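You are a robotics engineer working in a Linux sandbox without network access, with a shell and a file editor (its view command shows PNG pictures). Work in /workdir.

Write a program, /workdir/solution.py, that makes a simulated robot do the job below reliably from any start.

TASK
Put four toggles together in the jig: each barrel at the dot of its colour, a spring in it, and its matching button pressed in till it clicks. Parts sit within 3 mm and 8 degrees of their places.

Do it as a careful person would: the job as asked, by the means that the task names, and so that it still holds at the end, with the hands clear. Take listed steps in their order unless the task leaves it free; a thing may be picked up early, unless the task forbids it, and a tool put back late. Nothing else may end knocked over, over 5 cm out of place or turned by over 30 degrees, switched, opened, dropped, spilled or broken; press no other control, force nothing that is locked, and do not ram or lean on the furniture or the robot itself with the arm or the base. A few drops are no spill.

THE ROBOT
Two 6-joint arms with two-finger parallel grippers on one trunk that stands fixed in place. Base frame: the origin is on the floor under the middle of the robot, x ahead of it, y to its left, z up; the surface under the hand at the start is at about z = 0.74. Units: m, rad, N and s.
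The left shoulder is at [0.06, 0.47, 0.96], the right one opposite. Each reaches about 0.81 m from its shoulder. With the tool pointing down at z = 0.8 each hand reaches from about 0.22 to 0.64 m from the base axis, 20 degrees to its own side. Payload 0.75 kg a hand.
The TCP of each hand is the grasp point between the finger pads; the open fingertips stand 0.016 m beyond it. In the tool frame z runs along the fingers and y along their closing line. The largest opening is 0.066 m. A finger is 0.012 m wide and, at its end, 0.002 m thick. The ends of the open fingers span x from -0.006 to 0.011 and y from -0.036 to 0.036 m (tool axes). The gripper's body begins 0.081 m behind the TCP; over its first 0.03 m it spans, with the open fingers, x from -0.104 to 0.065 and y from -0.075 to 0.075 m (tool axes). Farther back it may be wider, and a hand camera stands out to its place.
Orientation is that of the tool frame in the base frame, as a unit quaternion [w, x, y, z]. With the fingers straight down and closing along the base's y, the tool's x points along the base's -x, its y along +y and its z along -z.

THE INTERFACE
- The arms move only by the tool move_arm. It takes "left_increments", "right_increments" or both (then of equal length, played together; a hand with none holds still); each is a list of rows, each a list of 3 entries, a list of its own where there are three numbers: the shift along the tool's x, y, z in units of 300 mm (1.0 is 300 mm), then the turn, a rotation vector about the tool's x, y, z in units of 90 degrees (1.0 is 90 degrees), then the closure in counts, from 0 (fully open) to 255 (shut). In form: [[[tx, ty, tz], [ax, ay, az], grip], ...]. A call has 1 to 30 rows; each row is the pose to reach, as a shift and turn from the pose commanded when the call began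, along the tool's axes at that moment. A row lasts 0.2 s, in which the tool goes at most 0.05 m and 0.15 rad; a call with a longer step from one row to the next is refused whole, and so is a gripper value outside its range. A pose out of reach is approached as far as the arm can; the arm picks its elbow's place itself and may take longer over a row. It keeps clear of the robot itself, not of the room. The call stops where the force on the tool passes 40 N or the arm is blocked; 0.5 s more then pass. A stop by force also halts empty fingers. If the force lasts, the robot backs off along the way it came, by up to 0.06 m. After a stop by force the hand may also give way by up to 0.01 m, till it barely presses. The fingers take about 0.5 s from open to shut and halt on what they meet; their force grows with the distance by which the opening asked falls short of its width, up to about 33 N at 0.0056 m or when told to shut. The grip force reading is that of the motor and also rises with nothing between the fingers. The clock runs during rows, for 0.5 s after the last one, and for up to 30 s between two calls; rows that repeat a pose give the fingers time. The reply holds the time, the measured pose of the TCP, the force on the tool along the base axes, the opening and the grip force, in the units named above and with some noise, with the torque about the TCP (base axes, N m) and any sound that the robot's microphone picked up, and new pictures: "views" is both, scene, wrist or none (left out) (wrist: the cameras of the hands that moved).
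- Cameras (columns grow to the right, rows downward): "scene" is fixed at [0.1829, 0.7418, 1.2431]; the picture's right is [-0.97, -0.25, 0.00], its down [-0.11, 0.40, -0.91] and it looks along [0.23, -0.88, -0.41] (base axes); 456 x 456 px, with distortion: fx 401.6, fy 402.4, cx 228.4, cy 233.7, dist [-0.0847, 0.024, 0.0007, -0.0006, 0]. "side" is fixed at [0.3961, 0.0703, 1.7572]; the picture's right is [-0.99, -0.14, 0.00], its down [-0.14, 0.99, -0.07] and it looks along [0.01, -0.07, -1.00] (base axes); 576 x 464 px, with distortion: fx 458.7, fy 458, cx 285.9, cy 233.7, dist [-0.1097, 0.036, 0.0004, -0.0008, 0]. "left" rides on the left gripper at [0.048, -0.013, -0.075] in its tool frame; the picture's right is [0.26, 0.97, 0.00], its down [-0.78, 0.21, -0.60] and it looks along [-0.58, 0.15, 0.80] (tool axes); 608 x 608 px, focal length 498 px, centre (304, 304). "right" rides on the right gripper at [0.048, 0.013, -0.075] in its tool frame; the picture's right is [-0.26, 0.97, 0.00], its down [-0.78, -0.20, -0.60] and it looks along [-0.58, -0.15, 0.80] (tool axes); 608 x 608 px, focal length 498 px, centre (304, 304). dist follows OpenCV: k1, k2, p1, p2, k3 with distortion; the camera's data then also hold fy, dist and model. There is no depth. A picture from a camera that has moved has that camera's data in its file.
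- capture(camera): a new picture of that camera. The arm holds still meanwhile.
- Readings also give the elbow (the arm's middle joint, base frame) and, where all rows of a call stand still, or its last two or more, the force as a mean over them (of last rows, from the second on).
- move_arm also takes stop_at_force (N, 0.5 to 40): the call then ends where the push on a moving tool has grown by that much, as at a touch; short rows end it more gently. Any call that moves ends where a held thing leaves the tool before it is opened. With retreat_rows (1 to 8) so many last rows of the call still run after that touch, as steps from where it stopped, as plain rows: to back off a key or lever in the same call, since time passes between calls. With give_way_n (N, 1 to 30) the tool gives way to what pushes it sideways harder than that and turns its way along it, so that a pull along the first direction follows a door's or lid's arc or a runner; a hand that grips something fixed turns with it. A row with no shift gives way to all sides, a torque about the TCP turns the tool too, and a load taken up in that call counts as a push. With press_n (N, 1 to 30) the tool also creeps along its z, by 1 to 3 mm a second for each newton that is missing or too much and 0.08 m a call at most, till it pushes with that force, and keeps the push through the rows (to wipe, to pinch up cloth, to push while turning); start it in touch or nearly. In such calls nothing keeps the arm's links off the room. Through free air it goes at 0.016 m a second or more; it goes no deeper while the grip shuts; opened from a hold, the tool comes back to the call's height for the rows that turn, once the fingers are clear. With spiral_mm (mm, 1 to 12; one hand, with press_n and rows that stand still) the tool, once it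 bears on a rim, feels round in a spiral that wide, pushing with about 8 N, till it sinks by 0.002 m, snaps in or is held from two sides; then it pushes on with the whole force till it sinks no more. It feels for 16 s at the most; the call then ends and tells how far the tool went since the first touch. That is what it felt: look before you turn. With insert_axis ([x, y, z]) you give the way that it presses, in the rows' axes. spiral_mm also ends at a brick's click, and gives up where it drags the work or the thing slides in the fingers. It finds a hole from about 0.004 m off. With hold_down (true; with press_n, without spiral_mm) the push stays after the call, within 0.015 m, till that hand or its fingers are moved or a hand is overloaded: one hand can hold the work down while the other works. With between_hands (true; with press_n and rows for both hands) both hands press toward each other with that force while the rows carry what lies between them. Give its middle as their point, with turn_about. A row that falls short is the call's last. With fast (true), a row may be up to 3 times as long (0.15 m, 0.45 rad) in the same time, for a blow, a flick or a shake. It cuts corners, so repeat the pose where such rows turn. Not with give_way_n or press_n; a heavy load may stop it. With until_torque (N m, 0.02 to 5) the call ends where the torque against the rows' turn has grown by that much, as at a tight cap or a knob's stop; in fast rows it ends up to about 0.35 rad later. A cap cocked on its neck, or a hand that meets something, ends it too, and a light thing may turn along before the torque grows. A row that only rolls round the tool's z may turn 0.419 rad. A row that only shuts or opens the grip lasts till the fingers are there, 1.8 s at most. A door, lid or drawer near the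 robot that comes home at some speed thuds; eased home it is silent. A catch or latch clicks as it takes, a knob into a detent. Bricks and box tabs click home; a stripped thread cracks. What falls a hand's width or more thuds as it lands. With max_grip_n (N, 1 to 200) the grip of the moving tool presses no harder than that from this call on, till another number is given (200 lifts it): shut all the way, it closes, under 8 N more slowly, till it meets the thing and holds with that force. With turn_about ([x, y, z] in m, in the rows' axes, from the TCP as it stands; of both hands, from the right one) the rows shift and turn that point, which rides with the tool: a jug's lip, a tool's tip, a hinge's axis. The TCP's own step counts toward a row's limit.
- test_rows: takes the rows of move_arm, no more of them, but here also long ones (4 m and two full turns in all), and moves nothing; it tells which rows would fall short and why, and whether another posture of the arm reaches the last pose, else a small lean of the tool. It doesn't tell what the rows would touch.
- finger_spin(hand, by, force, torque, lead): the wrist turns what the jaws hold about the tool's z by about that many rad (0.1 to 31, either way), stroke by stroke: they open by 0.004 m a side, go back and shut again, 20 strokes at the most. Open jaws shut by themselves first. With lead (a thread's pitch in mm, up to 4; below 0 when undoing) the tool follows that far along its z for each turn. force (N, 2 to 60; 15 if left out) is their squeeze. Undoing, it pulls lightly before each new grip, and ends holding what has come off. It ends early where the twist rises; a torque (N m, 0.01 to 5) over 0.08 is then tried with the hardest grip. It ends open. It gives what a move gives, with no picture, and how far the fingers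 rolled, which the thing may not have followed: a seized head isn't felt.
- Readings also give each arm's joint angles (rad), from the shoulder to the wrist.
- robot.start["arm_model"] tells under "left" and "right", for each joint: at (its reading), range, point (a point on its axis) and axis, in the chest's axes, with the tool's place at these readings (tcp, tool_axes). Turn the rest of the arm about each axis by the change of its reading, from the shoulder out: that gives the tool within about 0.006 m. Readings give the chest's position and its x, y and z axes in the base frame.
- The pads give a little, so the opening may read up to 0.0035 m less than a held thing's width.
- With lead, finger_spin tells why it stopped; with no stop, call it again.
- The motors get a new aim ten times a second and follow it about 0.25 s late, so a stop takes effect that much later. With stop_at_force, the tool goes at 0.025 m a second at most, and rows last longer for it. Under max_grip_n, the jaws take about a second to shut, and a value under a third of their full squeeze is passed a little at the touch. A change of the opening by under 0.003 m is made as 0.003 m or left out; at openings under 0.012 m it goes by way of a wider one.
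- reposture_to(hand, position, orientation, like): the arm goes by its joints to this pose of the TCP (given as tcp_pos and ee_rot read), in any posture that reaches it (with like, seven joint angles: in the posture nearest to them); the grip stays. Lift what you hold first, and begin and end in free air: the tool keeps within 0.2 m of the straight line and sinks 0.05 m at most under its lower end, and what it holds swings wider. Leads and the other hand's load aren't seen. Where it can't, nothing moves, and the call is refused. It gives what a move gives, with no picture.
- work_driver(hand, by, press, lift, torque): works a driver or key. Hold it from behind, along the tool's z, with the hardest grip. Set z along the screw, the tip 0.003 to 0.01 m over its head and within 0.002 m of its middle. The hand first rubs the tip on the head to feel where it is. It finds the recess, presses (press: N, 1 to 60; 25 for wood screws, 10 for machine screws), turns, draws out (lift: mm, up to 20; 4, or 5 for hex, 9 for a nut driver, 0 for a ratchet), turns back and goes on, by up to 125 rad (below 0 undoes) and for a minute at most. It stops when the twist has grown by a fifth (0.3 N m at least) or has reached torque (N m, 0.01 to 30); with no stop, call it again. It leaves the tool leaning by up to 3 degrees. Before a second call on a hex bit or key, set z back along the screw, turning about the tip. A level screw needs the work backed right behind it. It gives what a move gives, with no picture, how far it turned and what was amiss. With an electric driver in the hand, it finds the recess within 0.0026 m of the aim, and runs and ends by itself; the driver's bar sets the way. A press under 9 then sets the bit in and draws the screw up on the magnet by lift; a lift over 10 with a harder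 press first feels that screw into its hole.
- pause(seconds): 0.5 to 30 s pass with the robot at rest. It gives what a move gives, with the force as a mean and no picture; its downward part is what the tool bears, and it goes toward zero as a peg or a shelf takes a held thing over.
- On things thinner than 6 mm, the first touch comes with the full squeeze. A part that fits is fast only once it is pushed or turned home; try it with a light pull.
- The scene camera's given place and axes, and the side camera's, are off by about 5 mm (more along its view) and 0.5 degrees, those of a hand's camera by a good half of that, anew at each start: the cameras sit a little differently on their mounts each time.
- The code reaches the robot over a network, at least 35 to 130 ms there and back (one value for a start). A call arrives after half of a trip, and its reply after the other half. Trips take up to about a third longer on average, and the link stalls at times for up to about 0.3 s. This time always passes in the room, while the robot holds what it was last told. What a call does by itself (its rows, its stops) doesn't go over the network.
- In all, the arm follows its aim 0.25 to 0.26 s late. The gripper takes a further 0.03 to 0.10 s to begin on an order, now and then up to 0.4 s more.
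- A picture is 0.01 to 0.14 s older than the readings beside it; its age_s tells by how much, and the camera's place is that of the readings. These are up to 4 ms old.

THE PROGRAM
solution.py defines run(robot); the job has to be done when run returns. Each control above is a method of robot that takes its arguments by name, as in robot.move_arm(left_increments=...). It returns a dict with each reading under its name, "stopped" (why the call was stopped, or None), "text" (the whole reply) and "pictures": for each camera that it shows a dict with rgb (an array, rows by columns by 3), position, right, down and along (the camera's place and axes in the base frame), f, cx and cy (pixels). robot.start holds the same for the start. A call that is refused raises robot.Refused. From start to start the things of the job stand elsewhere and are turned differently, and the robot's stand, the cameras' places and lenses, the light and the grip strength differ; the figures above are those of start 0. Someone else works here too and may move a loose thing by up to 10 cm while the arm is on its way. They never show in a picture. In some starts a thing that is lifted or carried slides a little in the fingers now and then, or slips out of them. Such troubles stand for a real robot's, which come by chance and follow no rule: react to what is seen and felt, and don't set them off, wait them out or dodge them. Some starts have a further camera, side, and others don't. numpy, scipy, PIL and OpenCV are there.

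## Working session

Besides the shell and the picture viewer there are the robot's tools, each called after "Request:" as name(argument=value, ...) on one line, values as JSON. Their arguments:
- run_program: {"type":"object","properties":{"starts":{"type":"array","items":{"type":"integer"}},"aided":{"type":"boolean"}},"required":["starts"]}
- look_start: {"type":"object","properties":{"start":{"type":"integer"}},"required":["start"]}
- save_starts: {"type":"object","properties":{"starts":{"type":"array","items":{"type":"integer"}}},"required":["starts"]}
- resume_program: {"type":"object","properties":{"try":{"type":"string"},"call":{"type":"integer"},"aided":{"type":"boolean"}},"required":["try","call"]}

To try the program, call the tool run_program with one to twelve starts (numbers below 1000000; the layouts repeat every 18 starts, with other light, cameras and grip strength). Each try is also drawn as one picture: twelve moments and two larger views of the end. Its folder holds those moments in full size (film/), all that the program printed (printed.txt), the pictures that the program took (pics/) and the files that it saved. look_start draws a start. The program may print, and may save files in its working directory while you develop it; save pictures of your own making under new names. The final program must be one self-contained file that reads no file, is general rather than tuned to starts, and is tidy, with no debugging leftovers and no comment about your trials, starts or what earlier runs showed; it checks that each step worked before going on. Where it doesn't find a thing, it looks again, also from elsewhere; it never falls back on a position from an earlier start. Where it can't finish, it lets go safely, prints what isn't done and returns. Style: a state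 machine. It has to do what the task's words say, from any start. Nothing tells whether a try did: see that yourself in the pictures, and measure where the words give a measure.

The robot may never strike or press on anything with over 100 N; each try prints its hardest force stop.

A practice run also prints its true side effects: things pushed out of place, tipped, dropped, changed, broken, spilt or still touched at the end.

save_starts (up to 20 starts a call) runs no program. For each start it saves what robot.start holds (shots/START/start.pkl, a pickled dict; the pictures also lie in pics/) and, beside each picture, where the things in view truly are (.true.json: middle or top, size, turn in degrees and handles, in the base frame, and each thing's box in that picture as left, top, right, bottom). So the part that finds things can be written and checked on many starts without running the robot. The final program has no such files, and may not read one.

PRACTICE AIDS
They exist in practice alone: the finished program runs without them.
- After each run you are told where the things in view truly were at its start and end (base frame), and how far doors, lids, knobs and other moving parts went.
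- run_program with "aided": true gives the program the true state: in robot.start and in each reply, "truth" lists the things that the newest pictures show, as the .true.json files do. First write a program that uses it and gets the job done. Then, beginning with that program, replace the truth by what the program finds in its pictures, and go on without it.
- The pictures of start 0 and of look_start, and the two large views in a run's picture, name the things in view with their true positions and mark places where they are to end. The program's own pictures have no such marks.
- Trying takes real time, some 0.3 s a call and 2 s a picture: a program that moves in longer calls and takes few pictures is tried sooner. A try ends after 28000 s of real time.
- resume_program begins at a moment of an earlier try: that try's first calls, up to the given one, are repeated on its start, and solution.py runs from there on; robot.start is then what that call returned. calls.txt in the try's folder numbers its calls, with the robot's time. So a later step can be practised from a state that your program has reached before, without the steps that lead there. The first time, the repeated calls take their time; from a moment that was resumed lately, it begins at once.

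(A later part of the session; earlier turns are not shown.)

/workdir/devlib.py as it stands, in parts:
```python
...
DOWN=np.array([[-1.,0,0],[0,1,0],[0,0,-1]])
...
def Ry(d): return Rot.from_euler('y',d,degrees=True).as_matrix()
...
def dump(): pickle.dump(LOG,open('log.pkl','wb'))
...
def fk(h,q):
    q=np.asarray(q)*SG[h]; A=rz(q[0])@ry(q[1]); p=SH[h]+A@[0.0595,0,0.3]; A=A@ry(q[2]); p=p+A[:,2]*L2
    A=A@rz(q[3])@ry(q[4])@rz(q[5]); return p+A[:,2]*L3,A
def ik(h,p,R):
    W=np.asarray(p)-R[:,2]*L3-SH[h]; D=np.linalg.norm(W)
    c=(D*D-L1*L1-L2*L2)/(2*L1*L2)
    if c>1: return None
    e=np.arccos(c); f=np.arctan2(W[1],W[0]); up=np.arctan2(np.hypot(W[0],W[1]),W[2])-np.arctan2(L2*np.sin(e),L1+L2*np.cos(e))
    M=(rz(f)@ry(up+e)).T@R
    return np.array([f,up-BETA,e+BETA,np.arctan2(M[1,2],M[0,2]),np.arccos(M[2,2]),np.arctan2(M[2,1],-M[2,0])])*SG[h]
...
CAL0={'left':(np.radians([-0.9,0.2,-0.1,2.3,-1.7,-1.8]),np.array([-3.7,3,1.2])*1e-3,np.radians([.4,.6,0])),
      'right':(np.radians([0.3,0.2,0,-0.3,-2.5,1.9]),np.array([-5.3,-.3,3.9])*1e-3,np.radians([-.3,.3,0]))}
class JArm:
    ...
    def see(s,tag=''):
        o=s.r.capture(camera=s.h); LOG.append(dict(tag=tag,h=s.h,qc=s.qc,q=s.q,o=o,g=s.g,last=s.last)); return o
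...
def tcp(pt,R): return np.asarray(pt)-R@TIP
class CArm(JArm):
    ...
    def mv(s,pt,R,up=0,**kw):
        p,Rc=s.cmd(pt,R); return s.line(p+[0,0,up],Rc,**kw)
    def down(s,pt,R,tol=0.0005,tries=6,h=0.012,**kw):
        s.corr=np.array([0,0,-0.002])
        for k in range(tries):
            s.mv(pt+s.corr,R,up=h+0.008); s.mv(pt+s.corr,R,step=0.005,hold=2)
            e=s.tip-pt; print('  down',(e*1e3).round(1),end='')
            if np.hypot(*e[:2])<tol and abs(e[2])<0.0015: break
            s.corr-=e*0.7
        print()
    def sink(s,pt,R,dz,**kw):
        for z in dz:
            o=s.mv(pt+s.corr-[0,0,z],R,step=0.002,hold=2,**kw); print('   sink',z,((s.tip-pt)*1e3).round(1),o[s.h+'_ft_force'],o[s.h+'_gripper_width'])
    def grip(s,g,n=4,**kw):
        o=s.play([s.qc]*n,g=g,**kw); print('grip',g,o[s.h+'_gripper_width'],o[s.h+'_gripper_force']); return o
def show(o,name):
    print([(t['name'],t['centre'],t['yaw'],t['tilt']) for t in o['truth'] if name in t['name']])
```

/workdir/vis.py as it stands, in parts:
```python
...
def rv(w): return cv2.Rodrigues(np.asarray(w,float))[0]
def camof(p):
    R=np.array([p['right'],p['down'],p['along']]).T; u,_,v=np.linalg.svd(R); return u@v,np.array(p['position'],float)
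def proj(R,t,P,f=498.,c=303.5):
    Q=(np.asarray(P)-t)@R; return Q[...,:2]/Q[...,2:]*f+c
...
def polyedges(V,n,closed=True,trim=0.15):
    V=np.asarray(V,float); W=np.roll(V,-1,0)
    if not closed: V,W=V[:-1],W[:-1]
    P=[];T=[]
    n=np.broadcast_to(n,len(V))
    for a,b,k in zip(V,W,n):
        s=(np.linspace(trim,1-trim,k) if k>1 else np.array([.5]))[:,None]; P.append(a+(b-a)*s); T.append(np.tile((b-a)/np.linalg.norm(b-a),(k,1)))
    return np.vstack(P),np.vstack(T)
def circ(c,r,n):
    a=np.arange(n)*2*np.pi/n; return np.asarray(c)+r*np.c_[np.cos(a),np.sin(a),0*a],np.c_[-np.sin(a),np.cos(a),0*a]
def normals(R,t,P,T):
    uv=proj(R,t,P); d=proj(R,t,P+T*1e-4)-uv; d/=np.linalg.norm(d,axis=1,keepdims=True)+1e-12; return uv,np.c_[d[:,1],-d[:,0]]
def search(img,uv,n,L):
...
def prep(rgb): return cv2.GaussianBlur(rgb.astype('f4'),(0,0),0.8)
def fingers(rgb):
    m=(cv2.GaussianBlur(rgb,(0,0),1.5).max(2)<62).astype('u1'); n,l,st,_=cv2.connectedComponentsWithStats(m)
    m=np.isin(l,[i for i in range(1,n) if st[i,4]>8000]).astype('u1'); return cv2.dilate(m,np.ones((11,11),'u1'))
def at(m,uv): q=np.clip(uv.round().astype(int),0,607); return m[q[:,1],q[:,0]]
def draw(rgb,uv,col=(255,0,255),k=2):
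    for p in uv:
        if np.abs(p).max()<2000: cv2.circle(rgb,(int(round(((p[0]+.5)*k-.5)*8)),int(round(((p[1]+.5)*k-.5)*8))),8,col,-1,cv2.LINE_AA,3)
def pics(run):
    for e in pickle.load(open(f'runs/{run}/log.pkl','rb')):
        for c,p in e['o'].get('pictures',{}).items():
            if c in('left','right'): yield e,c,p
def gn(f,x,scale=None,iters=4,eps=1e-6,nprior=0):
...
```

View /workdir/pics/a.png

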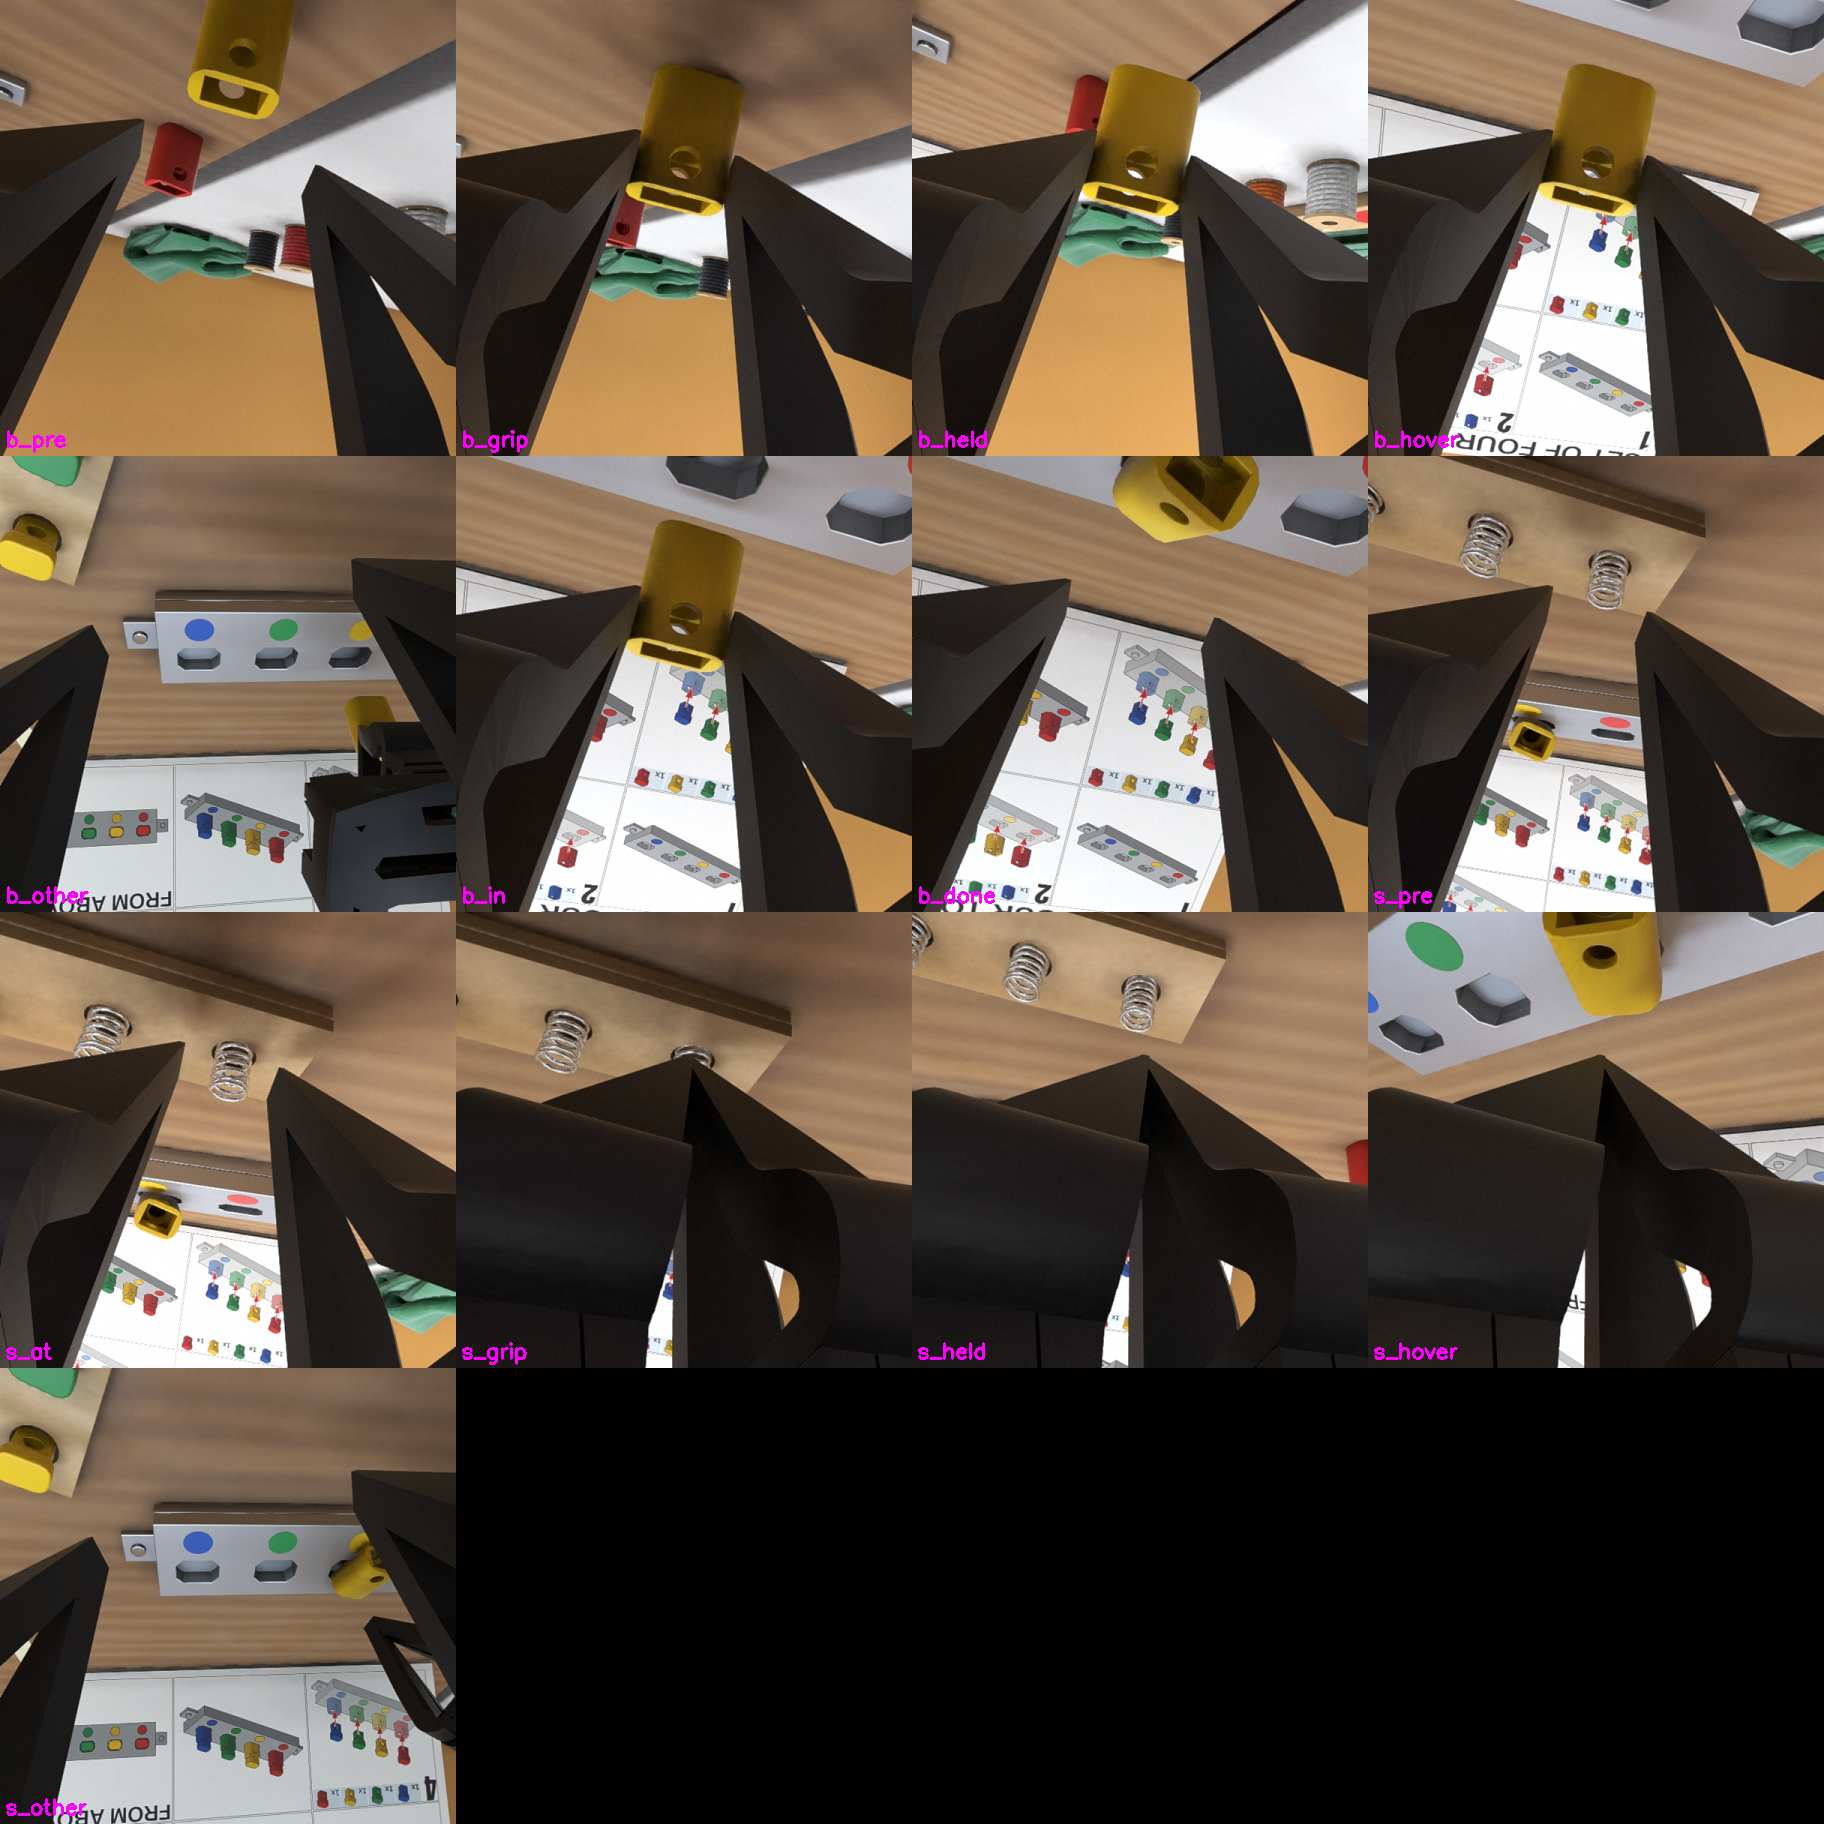

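```bash
cd /workdir; cat >> vis.py <<'E'
def mount0(h):
    s=-1 if h=='left' else 1
    a=np.array([-0.5772,-0.1528*s,0.8022]); a/=np.linalg.norm(a); r=np.cross(a,[0,0,1.]); r/=np.linalg.norm(r); r*=np.sign(r[1])
    return np.c_[r,np.cross(a,r),a],np.array([0.048,0.013*s,-0.075])
def truecam(p,h,cal):
    from devlib import fk,ik
    R,t=camof(p); M,c=mount0(h); Rt=R@M.T; q=ik(h,t-Rt@c,Rt); pt,Rt=fk(h,q+cal[0])
    return Rt@rv(cal[2])@M,pt+Rt@(c+cal[1]),pt,Rt
E
cat > t12.py <<'E'
from vis import *
from devlib import CAL0
ims=[]
for e,c,p in pics('006_start0'):
    if e['tag'] in('s_at','s_grip','s_pre'):
        R,t,pt,Rt=truecam(p,c,CAL0[c]); im=cv2.resize(p['rgb'],None,fx=2,fy=2,interpolation=cv2.INTER_CUBIC)
        for z in (0.745,0.762):
          for xy in ([0.394,0.058],[0.387,0.023]): draw(im,proj(R,t,circ([*xy,z],0.0055,30)[0]))
        w=e['o'].get('left_gripper_width',0.0247)
        draw(im,proj(R,t,pt+np.array([[x,s*w/2,0.0155] for s in (-1,1) for x in np.linspace(-.0017,.0079,6)])@Rt.T),(0,255,0))
        ims.append(im[50:650,350:950]); print(pt+Rt@[0.003,0,0.0145])
cv2.imwrite('pics/a.png',np.hstack(ims)[...,::-1])
E
python3 t12.py
```

```text
[0.3937 0.057  0.7704]
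[0.3935 0.0578 0.7576]
[0.3925 0.0566 0.7574]
```

View /workdir/pics/a.png

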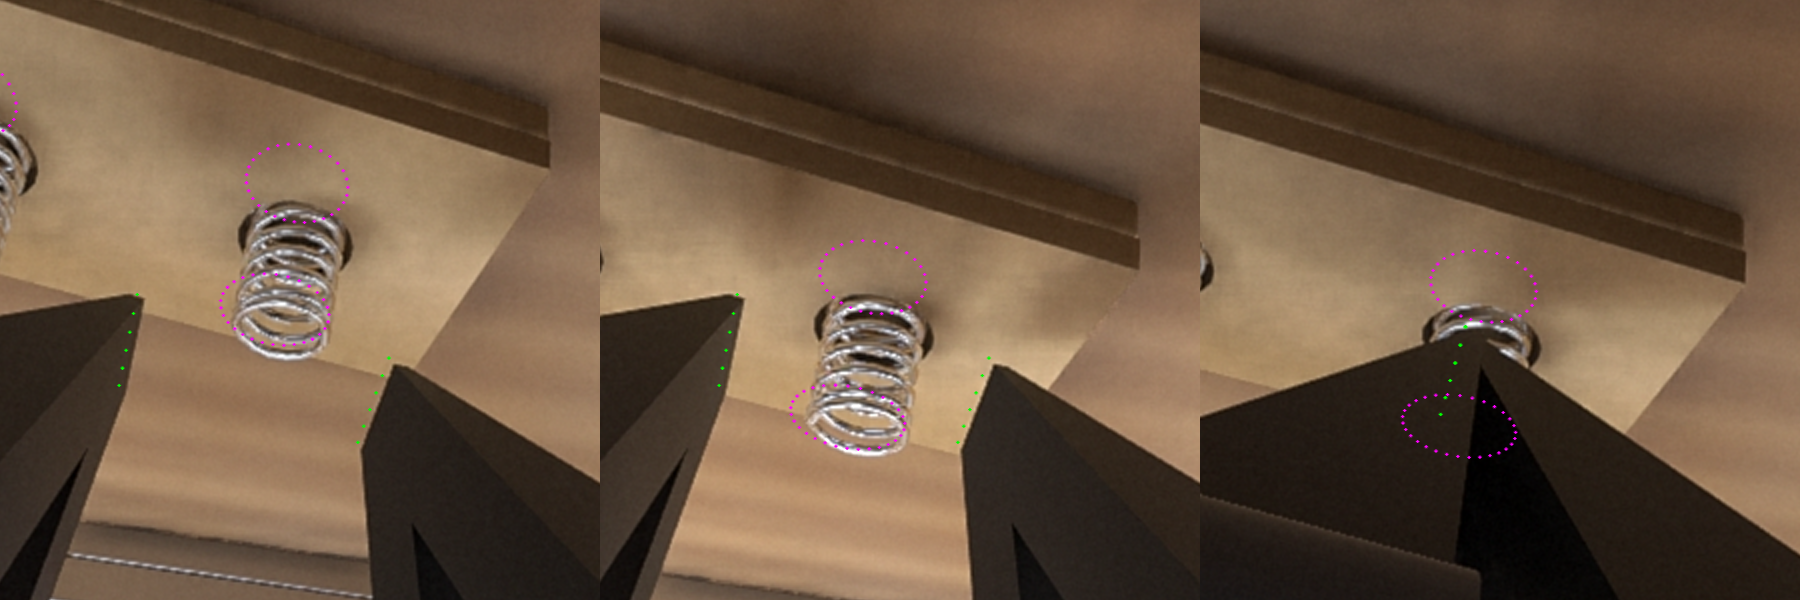

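```bash
cd /workdir; cat > t13.py <<'E'
from vis import *
A=[p['rgb'] for e,c,p in pics('002_start0')]; B={e['tag']:p['rgb'] for e,c,p in pics('006_start0')}
g=lambda x:(255*(x/255.)**0.7).astype('u1')
z=lambda x,a,b,n:cv2.resize(g(x[b:b+n,a:a+n]),(456,456),interpolation=cv2.INTER_CUBIC)
cv2.imwrite('pics/a.png',np.vstack([np.hstack([z(A[2],255,112,150),z(A[3],225,125,155),z(B['b_pre'],230,0,170),z(B['b_held'],205,75,220)]),np.hstack([z(A[11],215,125,145),z(A[12],180,60,160),z(A[12],250,195,120),z(B['s_at'],255,160,110)])])[...,::-1])
E
python3 t13.py
```

```text
(no output)
```

View /workdir/pics/a.png

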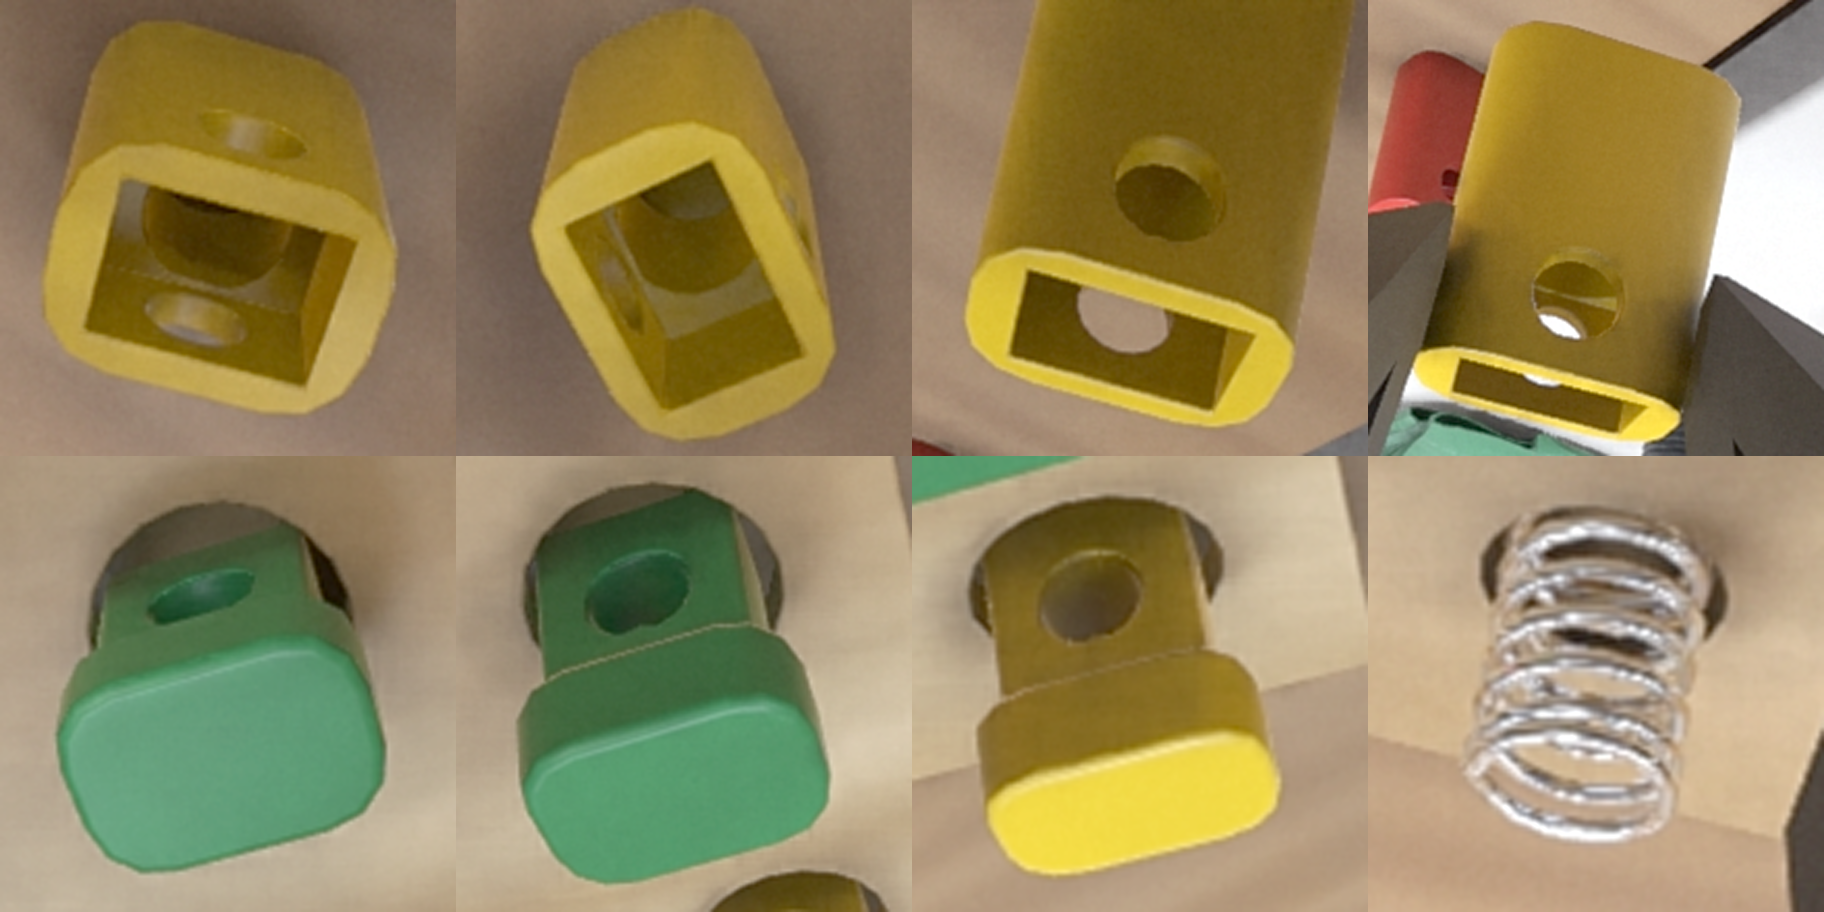

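```bash
cd /workdir; cat > shapefit.py <<'E'
from vis import *
from devlib import CAL0
def sup(a,b,n,k=48):
    t=(np.arange(k))*2*np.pi/k; c,s=np.cos(t),np.sin(t); r=(np.abs(c)**n+np.abs(s)**n)**(-1/n); return np.c_[a*r*c,b*r*s]
def box(a,b,k=6):
    V=np.array([[a,-b],[a,b],[-a,b],[-a,-b]]); return np.vstack([V[i]+(V[(i+1)%4]-V[i])*s for i in range(4) for s in np.arange(k)/k])
def prism(O,z0,z1,eye,sel=None,nv=10):
    d=np.roll(O,-1,0)-O; mid=O+d/2; T=np.c_[d/np.linalg.norm(d,axis=1,keepdims=True),0*d[:,0]]
    if sel is None:
        fr=((eye[:2]-mid)*np.c_[d[:,1],-d[:,0]]).sum(1)>0; sel=(fr|(eye[2]>z1),fr|(eye[2]<z0),np.nonzero(fr!=np.roll(fr,1))[0])
    a,b,v=sel; zs=np.linspace(z0,z1,nv+2)[1:-1]
    P=[np.c_[mid,0*d[:,0]+z1][a],np.c_[mid,0*d[:,0]+z0][b]]+[np.c_[np.tile(O[i],(nv,1)),zs] for i in v]
    return np.vstack(P),np.vstack([T[a],T[b]]+[np.tile([0,0,1.],(nv,1)) for i in v]),sel
def barrel(s,eye,sel=None):
    a,b,n,H,ca,cb,hr,hz=s; sel=sel or [None,None]
    P,T,s0=prism(sup(b,a,n),-H,0,eye*1e3,sel[0]); p,t=polyedges(np.c_[box(cb,ca,1),np.zeros(4)],[8,6,8,6])
    u=np.arange(16)*np.pi/8; sg=np.sign(eye[0]) if sel[1] is None else sel[1]
    h=np.c_[0*u+sg*b,hr*np.cos(u),hr*np.sin(u)-hz]; ht=np.c_[0*u,-np.sin(u),np.cos(u)]
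    return np.vstack([P,p,h])*1e-3,np.vstack([T,t,ht]),[s0,sg]
def button(s,eye,sel=None):
    a,b,n,H,ca,cb,hr,hz,bev=s; sel=sel or [None,None,None]
    P,T,s0=prism(sup(b,a,n),-H,-bev,eye*1e3,sel[0],nv=4)
    if sel[0] is None:
        s0=(s0[0]&~s0[1],s0[1],s0[2]); P,T,s0=prism(sup(b,a,n),-H,-bev,eye*1e3,s0,nv=4)
    p,t,s1=prism(box(cb,ca),-21,-13,eye*1e3,sel[2],nv=6)
    u=np.arange(16)*np.pi/8; sg=np.sign(eye[0]) if sel[1] is None else sel[1]
    h=np.c_[0*u+sg*cb,hr*np.cos(u),hr*np.sin(u)-hz]; ht=np.c_[0*u,-np.sin(u),np.cos(u)]
    return np.vstack([P,p[-12:],h])*1e-3,np.vstack([T,t[-12:],ht]),[s0,sg,s1]
def Rz(d): return rv([0,0,np.radians(d)])
def run(model,s,V,fixed,name):
    views=[]
    for p,h,pos,yaw in V:
        R,t,_,_=truecam(p,h,CAL0[h]); Ro=Rz(yaw+90); R=Ro.T@R; t=Ro.T@(t-pos); img=prep(p['rgb']); fm=fingers(p['rgb'])
        gx,gy=cv2.Sobel(cv2.GaussianBlur(img,(0,0),1.5),-1,1,0),cv2.Sobel(cv2.GaussianBlur(img,(0,0),1.5),-1,0,1)
        P,T,sel=model(s,t); best=(0,0)
        for d in np.mgrid[-8:8.1:.5,-8:8.1:.5,-9:9.1:3].reshape(3,-1).T*1e-3:
            uv,n=normals(R,t+R@d,P,T); sc=np.sqrt(np.linalg.norm(at(gx,uv)*n[:,:1]+at(gy,uv)*n[:,1:],axis=1)*(at(fm,uv)==0)).mean()
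            if sc>best[0]: best=(sc,d)
        views.append([R,t,img,fm,p['rgb'],np.r_[0,0,0,R@best[1]]])
    s0=np.array(s,float); s=s0.copy(); ns=len(s)
    for L in (6,5,4,3,2,2):
        M=[]
        for R,t,img,fm,rgb,x in views:
            Rc,tc=rv(x[:3])@R,rv(x[:3])@(t+x[3:]); P,T,sel=model(s,tc); uv,n=normals(Rc,tc,P,T); d,g=search(img,uv,n,L); ok=(g>4)&(at(fm,uv)==0); M.append((sel,ok,(uv+n*d[:,None])[ok],n[ok]))
        def res(z):
            out=[]
            for k,(v,(sel,ok,q,n)) in enumerate(zip(views,M)):
                x=z[ns+6*k:ns+6*k+6]; Rc,tc=rv(x[:3])@v[0],rv(x[:3])@(v[1]+x[3:]); out.append(((proj(Rc,tc,model(z[:ns],tc,sel)[0][ok])-q)*n).sum(1)/.5)
            return np.concatenate(out+[(z[ns:].reshape(-1,6)/[.004,.004,.03,.02,.02,.02]).ravel(),(z[:ns]-s0)/fixed])
        z,r,H=gn(res,np.concatenate([s]+[v[5] for v in views]),scale=L/1.5,iters=3,nprior=ns+6*len(views)); s=z[:ns]
        for k,v in enumerate(views): v[5]=z[ns+6*k:ns+6*k+6]
    print(name,s.round(2),np.median(np.abs(r))*.5); ims=[]
    for R,t,img,fm,rgb,x in views:
        print('  ',np.degrees(x[:3]).round(1),(x[3:]*1e3).round(1),end='')
        Rc,tc=rv(x[:3])@R,rv(x[:3])@(t+x[3:]); uv=proj(Rc,tc,model(s,tc)[0]); im=cv2.resize(rgb,None,fx=3,fy=3,interpolation=cv2.INTER_CUBIC); draw(im,uv,k=3)
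        c=(uv.max(0)+uv.min(0))*1.5; n=int(np.ptp(uv,axis=0).max()*3.4); ims.append(cv2.resize(cv2.getRectSubPix(im,(n,n),tuple(map(float,c))),(365,365),interpolation=cv2.INTER_AREA))
    print(); return np.hstack((ims+[ims[0]*0]*5)[:5])
if __name__=='__main__':
    A=[p for e,c,p in pics('002_start0')]; B={e['tag']:p for e,c,p in pics('006_start0')}; yb=np.array([.399,.172,.774])
    a=run(barrel,[13,9.5,4,34,9.2,6.7,3.7,10],[(A[2],'left',yb,-70),(A[3],'left',yb,-70),(B['b_pre'],'left',yb,-70),(B['b_at'],'left',yb,-70),(A[1],'left',yb,-70)],np.array([3,3,3,.001,3,3,3,3]),'barrel')
    gb=np.array([.415,-.146,.773]); yb=np.array([.458,-.167,.773])
    b=run(button,[11.5,8,4,7,8.7,6.2,3.7,16,.5],[(A[11],'right',gb,-116),(A[12],'right',gb,-116),(A[11],'right',yb,-116),(A[12],'right',yb,-116),(A[10],'right',yb,-116)],np.array([.001,3,3,3,3,3,3,3,.3]),'button')
    cv2.imwrite('pics/a.png',np.vstack([a,b])[...,::-1])
E
python3 shapefit.py
cat > t14.py <<'E'
from devlib import *
import json,glob
for i in range(18):
    T={}
    for f in glob.glob(f'shots/{i}/pics/*.true.json'):
        for t in json.load(open(f))['things']: T[t['name']]=t
    for n,ref in (('oval cord lock',(0.5,-.282)),('strap buckle',(.36,-.282)),('white cord reel',(.468,.37)),('orange cord reel',(.529,.37))):
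        if n in T: J=np.array([0.54,-0.01])+np.array(T[n]['centre'][:2])-ref
    out=[]
    for kind in ('barrel','button'):
      for k,c in enumerate(('red','yellow','green','blue')):
        t=T.get(f'{c} toggle {kind}')
        if not t: out.append('?'); continue
        pk=np.array([J[0],J[1]+(1.5-k)*.052,0.785]); best=None
        for tilt in range(0,56,5):
          for h in ('left','right'):
            for py in (0,90,-90,180):
              for fl in (0,180):
                ok=True
                for pt,yaw in ((pk,py),(np.array(t['centre'])+[0,0,.01],t['yaw']+90+py+fl)):
                    R=Rz(yaw)@Ry(-tilt)@DOWN
                    for up in (0,0.04):
                        q=ik(h,tcp(pt+[0,0,up],R),R)
                        if q is None or q[2]<0.55 or not .25<q[4]<2.1 or abs(q[5])>2.95: ok=False
                if ok and (best is None or tilt+(12 if py%180 else 0)<best[0]): best=(tilt+(12 if py%180 else 0),f'{h[0]}{tilt}/{py}')
        out.append(best[1] if best else '--')
    print(i,J.round(2),' '.join(f'{o:8}' for o in out))
E
python3 t14.py
```

```text
barrel [12.97  9.54  3.66 34.    9.08  6.37  4.39  7.75] 0.2697785365651743
   [ 0.3 -0.2 -0.8] [-6.6  1.7  3. ]   [ 0.2 -0.  -1.2] [-5.7  1.5  3.3]   [0.2 0.  0.1] [-6.9  1.3  2.9]   [ 0.1  0.1 -0.4] [-7.   1.3  2.6]   [-0.  -0.3 -0.6] [-6.7  2.2  3.6]
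button [11.5   8.02  3.76  8.17 10.15  5.26  4.5  18.46  0.47] 0.3733110529175441
   [-0.3 -0.1 -0.9] [-7.4 -3.2  4. ]   [-0.2  0.1 -1.1] [-8.5 -2.9  4.5]   [-0.4  0.1 -1.1] [-8.3 -3.1  4.3]   [-0.1  0.1 -0. ] [-9.5 -3.1  4.6]   [ 0.1 -0.1  0.7] [-12.5  -4.9   8.6]
0 [ 0.54 -0.01] l15/0    l30/0    r25/0    r10/0    --       r45/0    r25/0    r10/0   
1 [0.54 0.04] l5/0     l15/0    l30/0    r25/0    l25/0    l30/0    l30/0    r25/0   
2 [ 0.54 -0.01] l15/0    l30/-90  l55/0    r10/0    --       r45/0    r25/0    r10/0   
3 [0.44 0.04] l0/0     l0/0     l5/0     l25/0    l20/90   l10/90   r15/0    r0/0    
4 [ 0.54 -0.01] l15/0    l30/0    r35/90   r30/90   --       r45/0    r25/0    r10/0   
5 [ 0.54 -0.06] l30/0    r30/90   --       r30/90   r40/90   r25/0    r10/0    r0/0    
6 [ 0.49 -0.06] l15/0    r15/0    r30/90   r10/0    r30/0    r10/0    r0/0     r0/0    
7 [ 0.54 -0.16] r10/0    r10/0    r20/0    r0/0     r10/0    r0/0     r0/0     r0/0    
8 [ 0.54 -0.11] r25/0    r20/0    r0/0     r0/0     r25/0    r10/0    r0/0     r0/0    
9 [ 0.54 -0.16] r15/90   r10/0    r0/0     r0/0     r10/0    r0/0     r0/0     r0/0    
10 [ 0.54 -0.06] l30/0    r35/0    r15/0    r20/90   r45/0    r25/0    r10/0    r0/0    
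11 [ 0.49 -0.06] l15/0    r30/0    r40/0    r5/0     r30/0    r10/0    r0/0     r0/0    
12 [ 0.49 -0.11] r20/90   r0/0     r0/0     r0/0     r10/0    r0/0     r0/0     r0/0    
13 [ 0.54 -0.16] r15/90   r0/0     r30/0    r0/0     r10/0    r0/0     r0/0     r0/0    
14 [0.44 0.04] l0/0     l0/0     l5/0     l25/0    l20/0    l20/0    l5/0     r0/0    
15 [ 0.44 -0.01] l0/0     l0/180   r10/0    l30/-90  r25/90   r15/0    r0/0     r0/0    
16 [ 0.44 -0.01] l0/0     l0/180   l25/0    r30/0    r25/90   r15/0    r0/0     r0/0    
17 [ 0.49 -0.11] l35/0    r10/0    r0/0     r0/0     r10/0    r0/0     r0/0     r0/0    
```

View /workdir/pics/a.png

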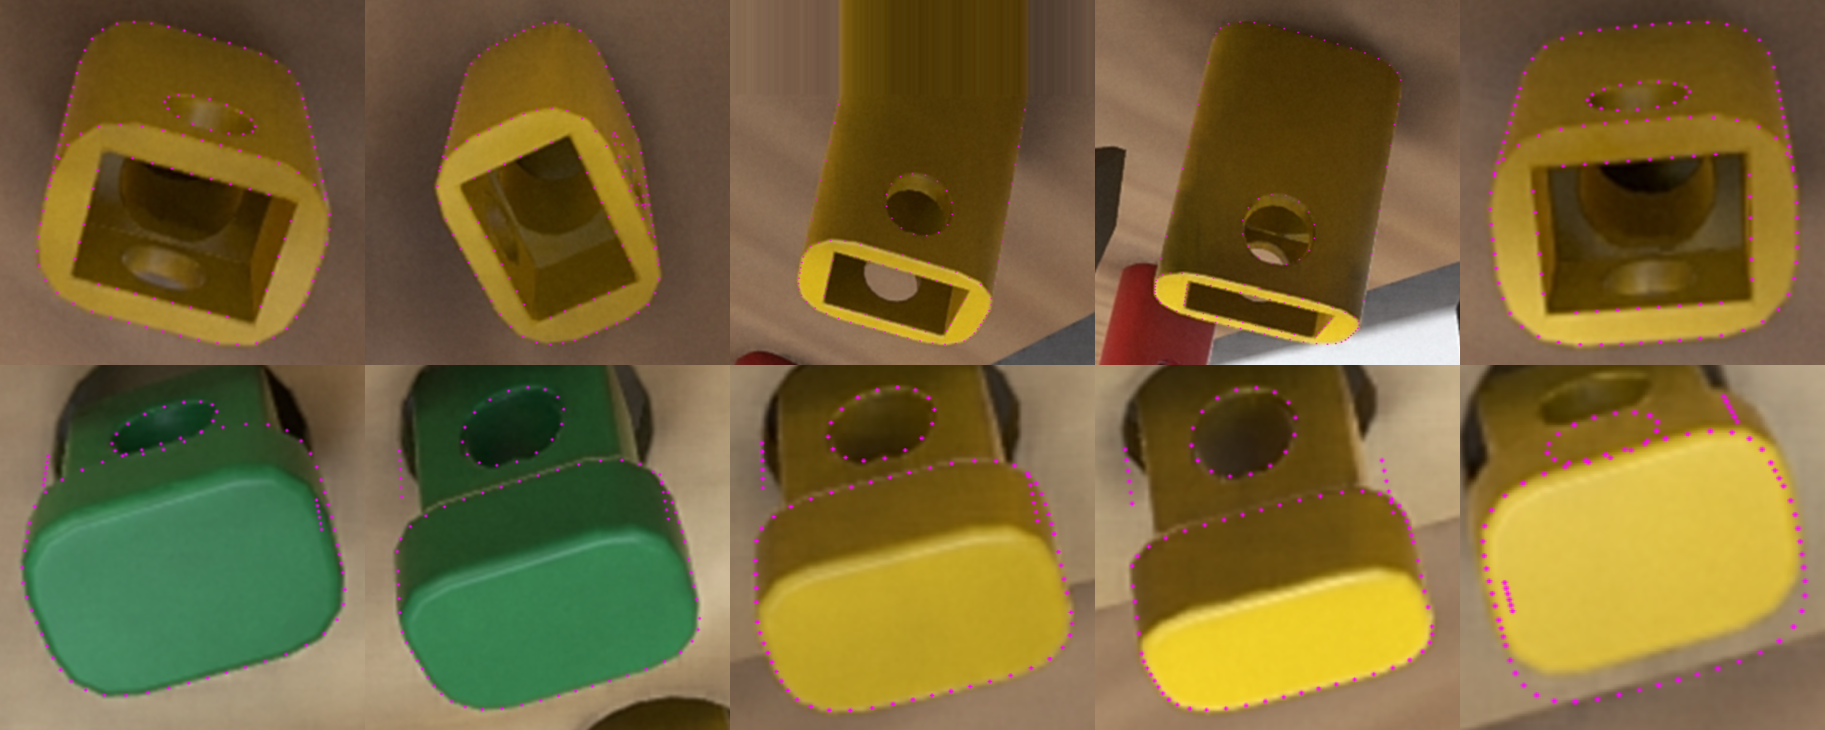

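```bash
cd /workdir
cat devlib.py > solution.py; cat >> solution.py <<'E'
def run(robot):
    L=CArm(robot,'left',CAL0['left'][0]); R=CArm(robot,'right',CAL0['right'][0])
    A=np.array; oL=A([6.8,.9,-3])*1e-3; oR=A([8.5,-.8,-4.3])*1e-3
    R.mv([0.3,-0.5,0.95],DOWN)
    for name,b,yaw,k,tilt in (('yellow',[0.399,0.172,0.766],20,1,33),('red',[0.504,0.196,0.766],-8,0,22)):
        T=Ry(-tilt)@DOWN; G=Rz(yaw)@T; b=A(b)+oL; pk=A([0.5452,-0.0102+(1.5-k)*.052,0.7548])
        L.mv(b+[0,0,0.08],G,g=80); L.down(b+[0,0,0.02],G,tries=2); L.sink(b+[0,0,0.02],G,[0.02]); 
        L.grip(255); L.mv(b+[0,0,0.07],G); show(L.see('b_held'),name+' toggle barrel')
        L.mv(pk+[0,0,0.07],T)
        hv=pk+[0,0,0.026+0.003]
        L.down(hv,T); show(L.see('b_hover'),name+' toggle barrel')
        L.sink(hv,T,[0.006,0.012,0.016,0.02])
        L.grip(110); L.mv(pk+[0,0,0.06],T); show(L.see('b_done'),name+' toggle barrel')
    for s,k,dy in (([0.394,0.058,0.758],1,0),([0.387,0.023,0.758],0,0.002)):
        pk=A([0.5452,-0.0102+(1.5-k)*.052,0.7548])
        T=Rz(-40)@Ry(-25)@DOWN; s=A(s)+oL; G=Rz(-12)@Ry(-25)@DOWN
        L.mv(s+[0,0,0.07],G,g=160); L.down(s+[0,0,0.012],G,tries=3); L.sink(s+[0,0,0.012],G,[0.012]); L.see('s_at')
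        L.grip(255,views='wrist',tag='s_grip',max_grip_n=8 if k else 200,n=8); L.mv(s+[0,0,0.07],G); show(L.see('s_held'),'toggle spring')
        hv=pk+[0,dy,0.022+0.013+0.003]
        L.mv(pk+[0,0,0.08],T); L.down(hv,T); show(L.see('s_hover'),'toggle spring')
        L.sink(hv,T,[0.005,0.010]); L.see('s_in'); L.grip(185); L.mv(pk+[0,0,0.08],T,g=100); L.mv(pk+[0.02,0,0.06],Rz(-40)@Ry(-25)@DOWN); show(L.see('s_done'),'toggle spring')
    L.mv([0.3,0.5,0.95],DOWN)
    T=Ry(-45)@DOWN; G=Rz(-26)@T; b=A([0.458,-0.167,0.769])+oR; pk=A([0.5452,-0.0102+.026,0.7548])
    R.mv(b+[0,0,0.08],G,g=110); R.down(b+[0,0,0.012],G,tries=3); R.sink(b+[0,0,0.012],G,[0.012]); 
    R.grip(255); R.mv(b+[0,0,0.07],G); show(R.see('u_held'),'yellow toggle button')
    hv=pk+[0,0,0.022+0.024+0.003]
    R.mv(pk+[0,0,0.09],T); R.down(hv,T); show(R.see('u_hover'),'yellow toggle b')
    R.sink(hv,T,[0.005,0.01,0.014,0.018,0.022,0.026,0.03]); show(R.see('u_in'),'yellow toggle b')
    R.grip(110); R.mv(pk+[0,0,0.06],T); show(R.see('u_done'),'yellow toggle b')
    dump()
E
```

```text
(no output)
```

Request:
run_program(starts=[0], aided=true)

```text
start 0: the program ran to its end; ended at 221 s after 146 calls; force stops 0; side effects: none; picture: runs/007_start0/film.png
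truly, at the start (base frame, m): red toggle barrel middle [0.504, 0.196, 0.757], turned -98.0 degrees; toggle spring middle [0.394, 0.058, 0.753], turned -102.0 degrees; yellow toggle barrel middle [0.399, 0.172, 0.757], turned -70.0 degrees; toggle spring middle [0.387, 0.023, 0.753], turned -102.0 degrees; green toggle barrel middle [0.318, 0.016, 0.757], turned -69.0 degrees; toggle spring middle [0.379, -0.012, 0.753], turned -102.0 degrees; blue toggle barrel middle [0.308, -0.032, 0.757], turned 36.0 degrees; toggle spring middle [0.371, -0.047, 0.753], turned -102.0 degrees; red toggle button middle [0.394, -0.189, 0.759], turned -116.0 degrees; yellow toggle button middle [0.458, -0.167, 0.759], turned -116.0 degrees; green toggle button middle [0.415, -0.146, 0.759], turned -116.0 degrees; blue toggle button middle [0.437, -0.21, 0.759], turned -116.0 degrees; spring holder middle [0.383, 0.005, 0.744], turned -102.0 degrees; button holder middle [0.426, -0.178, 0.745], turned -116.0 degrees; strap buckle middle [0.36, -0.282, 0.746], turned -82.0 degrees; oval cord lock middle [0.5, -0.282, 0.746], turned -160.0 degrees
truly, at the end (base frame, m): red toggle barrel middle [0.538, 0.068, 0.765], turned -87.0 degrees; toggle spring middle [0.539, 0.017, 0.759], turned -146.0 degrees; yellow toggle barrel middle [0.539, 0.017, 0.765], turned -90.0 degrees; green toggle barrel middle [0.318, 0.016, 0.757], turned -69.0 degrees; toggle spring middle [0.377, -0.006, 0.753], turned -100.0 degrees; blue toggle barrel middle [0.308, -0.032, 0.757], turned 36.0 degrees; toggle spring middle [0.37, -0.042, 0.753], turned -100.0 degrees; red toggle button middle [0.393, -0.19, 0.759], turned -117.0 degrees; yellow toggle button middle [0.539, 0.017, 0.782], turned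 -90.0 degrees; green toggle button middle [0.415, -0.147, 0.759], turned -117.0 degrees; blue toggle button middle [0.436, -0.212, 0.759], turned -117.0 degrees; spring holder middle [0.38, 0.011, 0.744], turned -100.0 degrees; button holder middle [0.426, -0.179, 0.745], turned -117.0 degrees; toggle leaflet middle [0.792, -0.045, 0.873], turned -91.0 degrees; white cord reel middle [0.468, 0.37, 0.761], turned -90.0 degrees; oval cord lock middle [0.5, -0.282, 0.746], turned -160.0 degrees
 sink 0.005 [ 0.1 -0.2 -4.1] [1.6, -1.7, 1.2] 0.0101
   sink 0.01 [ 0.3 -0.3 -9.1] [0.4, -0.4, 2.0] 0.0101
grip 185 0.0181 0.0
[('toggle spring', [0.538, 0.016, 0.759], -147.0, 0), ('toggle spring', [0.385, 0.026, 0.753], -101.0, 0), ('toggle spring', [0.378, -0.009, 0.753], -101.0, 0), ('toggle spring', [0.371, -0.044, 0.753], -101.0, 0)]
  down [ 1.8 -2.6  4.5]  down [0.1 0.3 1.1]
   sink 0.012 [  0.3   0.7 -11.6] [0.2, -0.7, 2.0] 0.0254
grip 255 0.0097 33.2
[('toggle spring', [0.538, 0.016, 0.759], -147.0, 0), ('toggle spring', [0.382, 0.031, 0.81], -106.0, 3), ('toggle spring', [0.377, -0.006, 0.753], -100.0, 0), ('toggle spring', [0.37, -0.042, 0.753], -100.0, 0)]
  down [ 0.9 -1.7  4.6]  down [-0.3 -1.3  0.5]  down [-0.3 -0.9  0.9]  down [-0.2 -0.6  1. ]  down [ 0.2 -0.1 -0. ]
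[('toggle spring', [0.538, 0.016, 0.759], -147.0, 0), ('toggle spring', [0.537, 0.071, 0.79], -134.0, 1), ('toggle spring', [0.377, -0.006, 0.753], -100.0, 0), ('toggle spring', [0.37, -0.042, 0.753], -100.0, 0)]
   sink 0.005 [ 0.1  0.1 -5.2] [-0.6, 0.3, 1.5] 0.0097
   sink 0.01 [ 0.8 -0.3 -9.6] [1.4, -0.4, 2.6] 0.0097
grip 185 0.0178 0.5
[('toggle spring', [0.538, 0.016, 0.759], -147.0, 0), ('toggle spring', [0.538, 0.069, 0.759], -132.0, 0), ('toggle spring', [0.377, -0.006, 0.753], -100.0, 0), ('toggle spring', [0.37, -0.042, 0.753], -100.0, 0)]
  down [1.4 0.8 1.5]  down [1.3 0.3 1.1]  down [ 0.5 -0.4  1. ]
   sink 0.012 [ -1.2  -2.4 -13.7] [-2.9, -2.3, 2.4] 0.038
grip 255 0.0218 33.2
[('yellow toggle button', [0.457, -0.17, 0.822], -116.0, 0)]
  down [ 2.4 -0.2  1.8]  down [ 1.6 -1.2 -0.2]  down [-0.6 -0.6 -2.4]  down [-0.8 -0.2 -0.1]  down [-0.4  0.9  2.2]  down [-0.5  0.8  0.1]
[('yellow toggle barrel', [0.538, 0.016, 0.765], -90.0, 0), ('yellow toggle button', [0.536, 0.016, 0.801], -91.0, 1)]
   sink 0.005 [-0.1  1.7 -3. ] [1.1, 1.6, 1.1] 0.0218
   sink 0.01 [ 0.1  1.8 -7. ] [1.0, 1.3, 1.6] 0.0218
   sink 0.014 [ -0.8   0.4 -14.4] [-3.7, -4.1, 1.1] 0.0218
   sink 0.018 [  0.    0.1 -17.6] [-4.9, -5.8, 2.9] 0.0218
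   sink 0.022 [  0.9   1.  -17.7] [-3.3, -3.1, 4.9] 0.0218
   sink 0.026 [  2.2   2.  -17.8] [-3.4, -4.4, 6.9] 0.0218
 217.2 ['heard: snap'] None
   sink 0.03 [  2.9   1.5 -19.1] [-7.8, -8.6, 10.2] 0.0218
[('yellow toggle barrel', [0.539, 0.017, 0.765], -90.0, 1), ('yellow toggle button', [0.539, 0.017, 0.782], -90.0, 1)]
grip 110 0.0378 0.0
[('yellow toggle barrel', [0.539, 0.017, 0.765], -90.0, 0), ('yellow toggle button', [0.539, 0.017, 0.782], -90.0, 0)]
```

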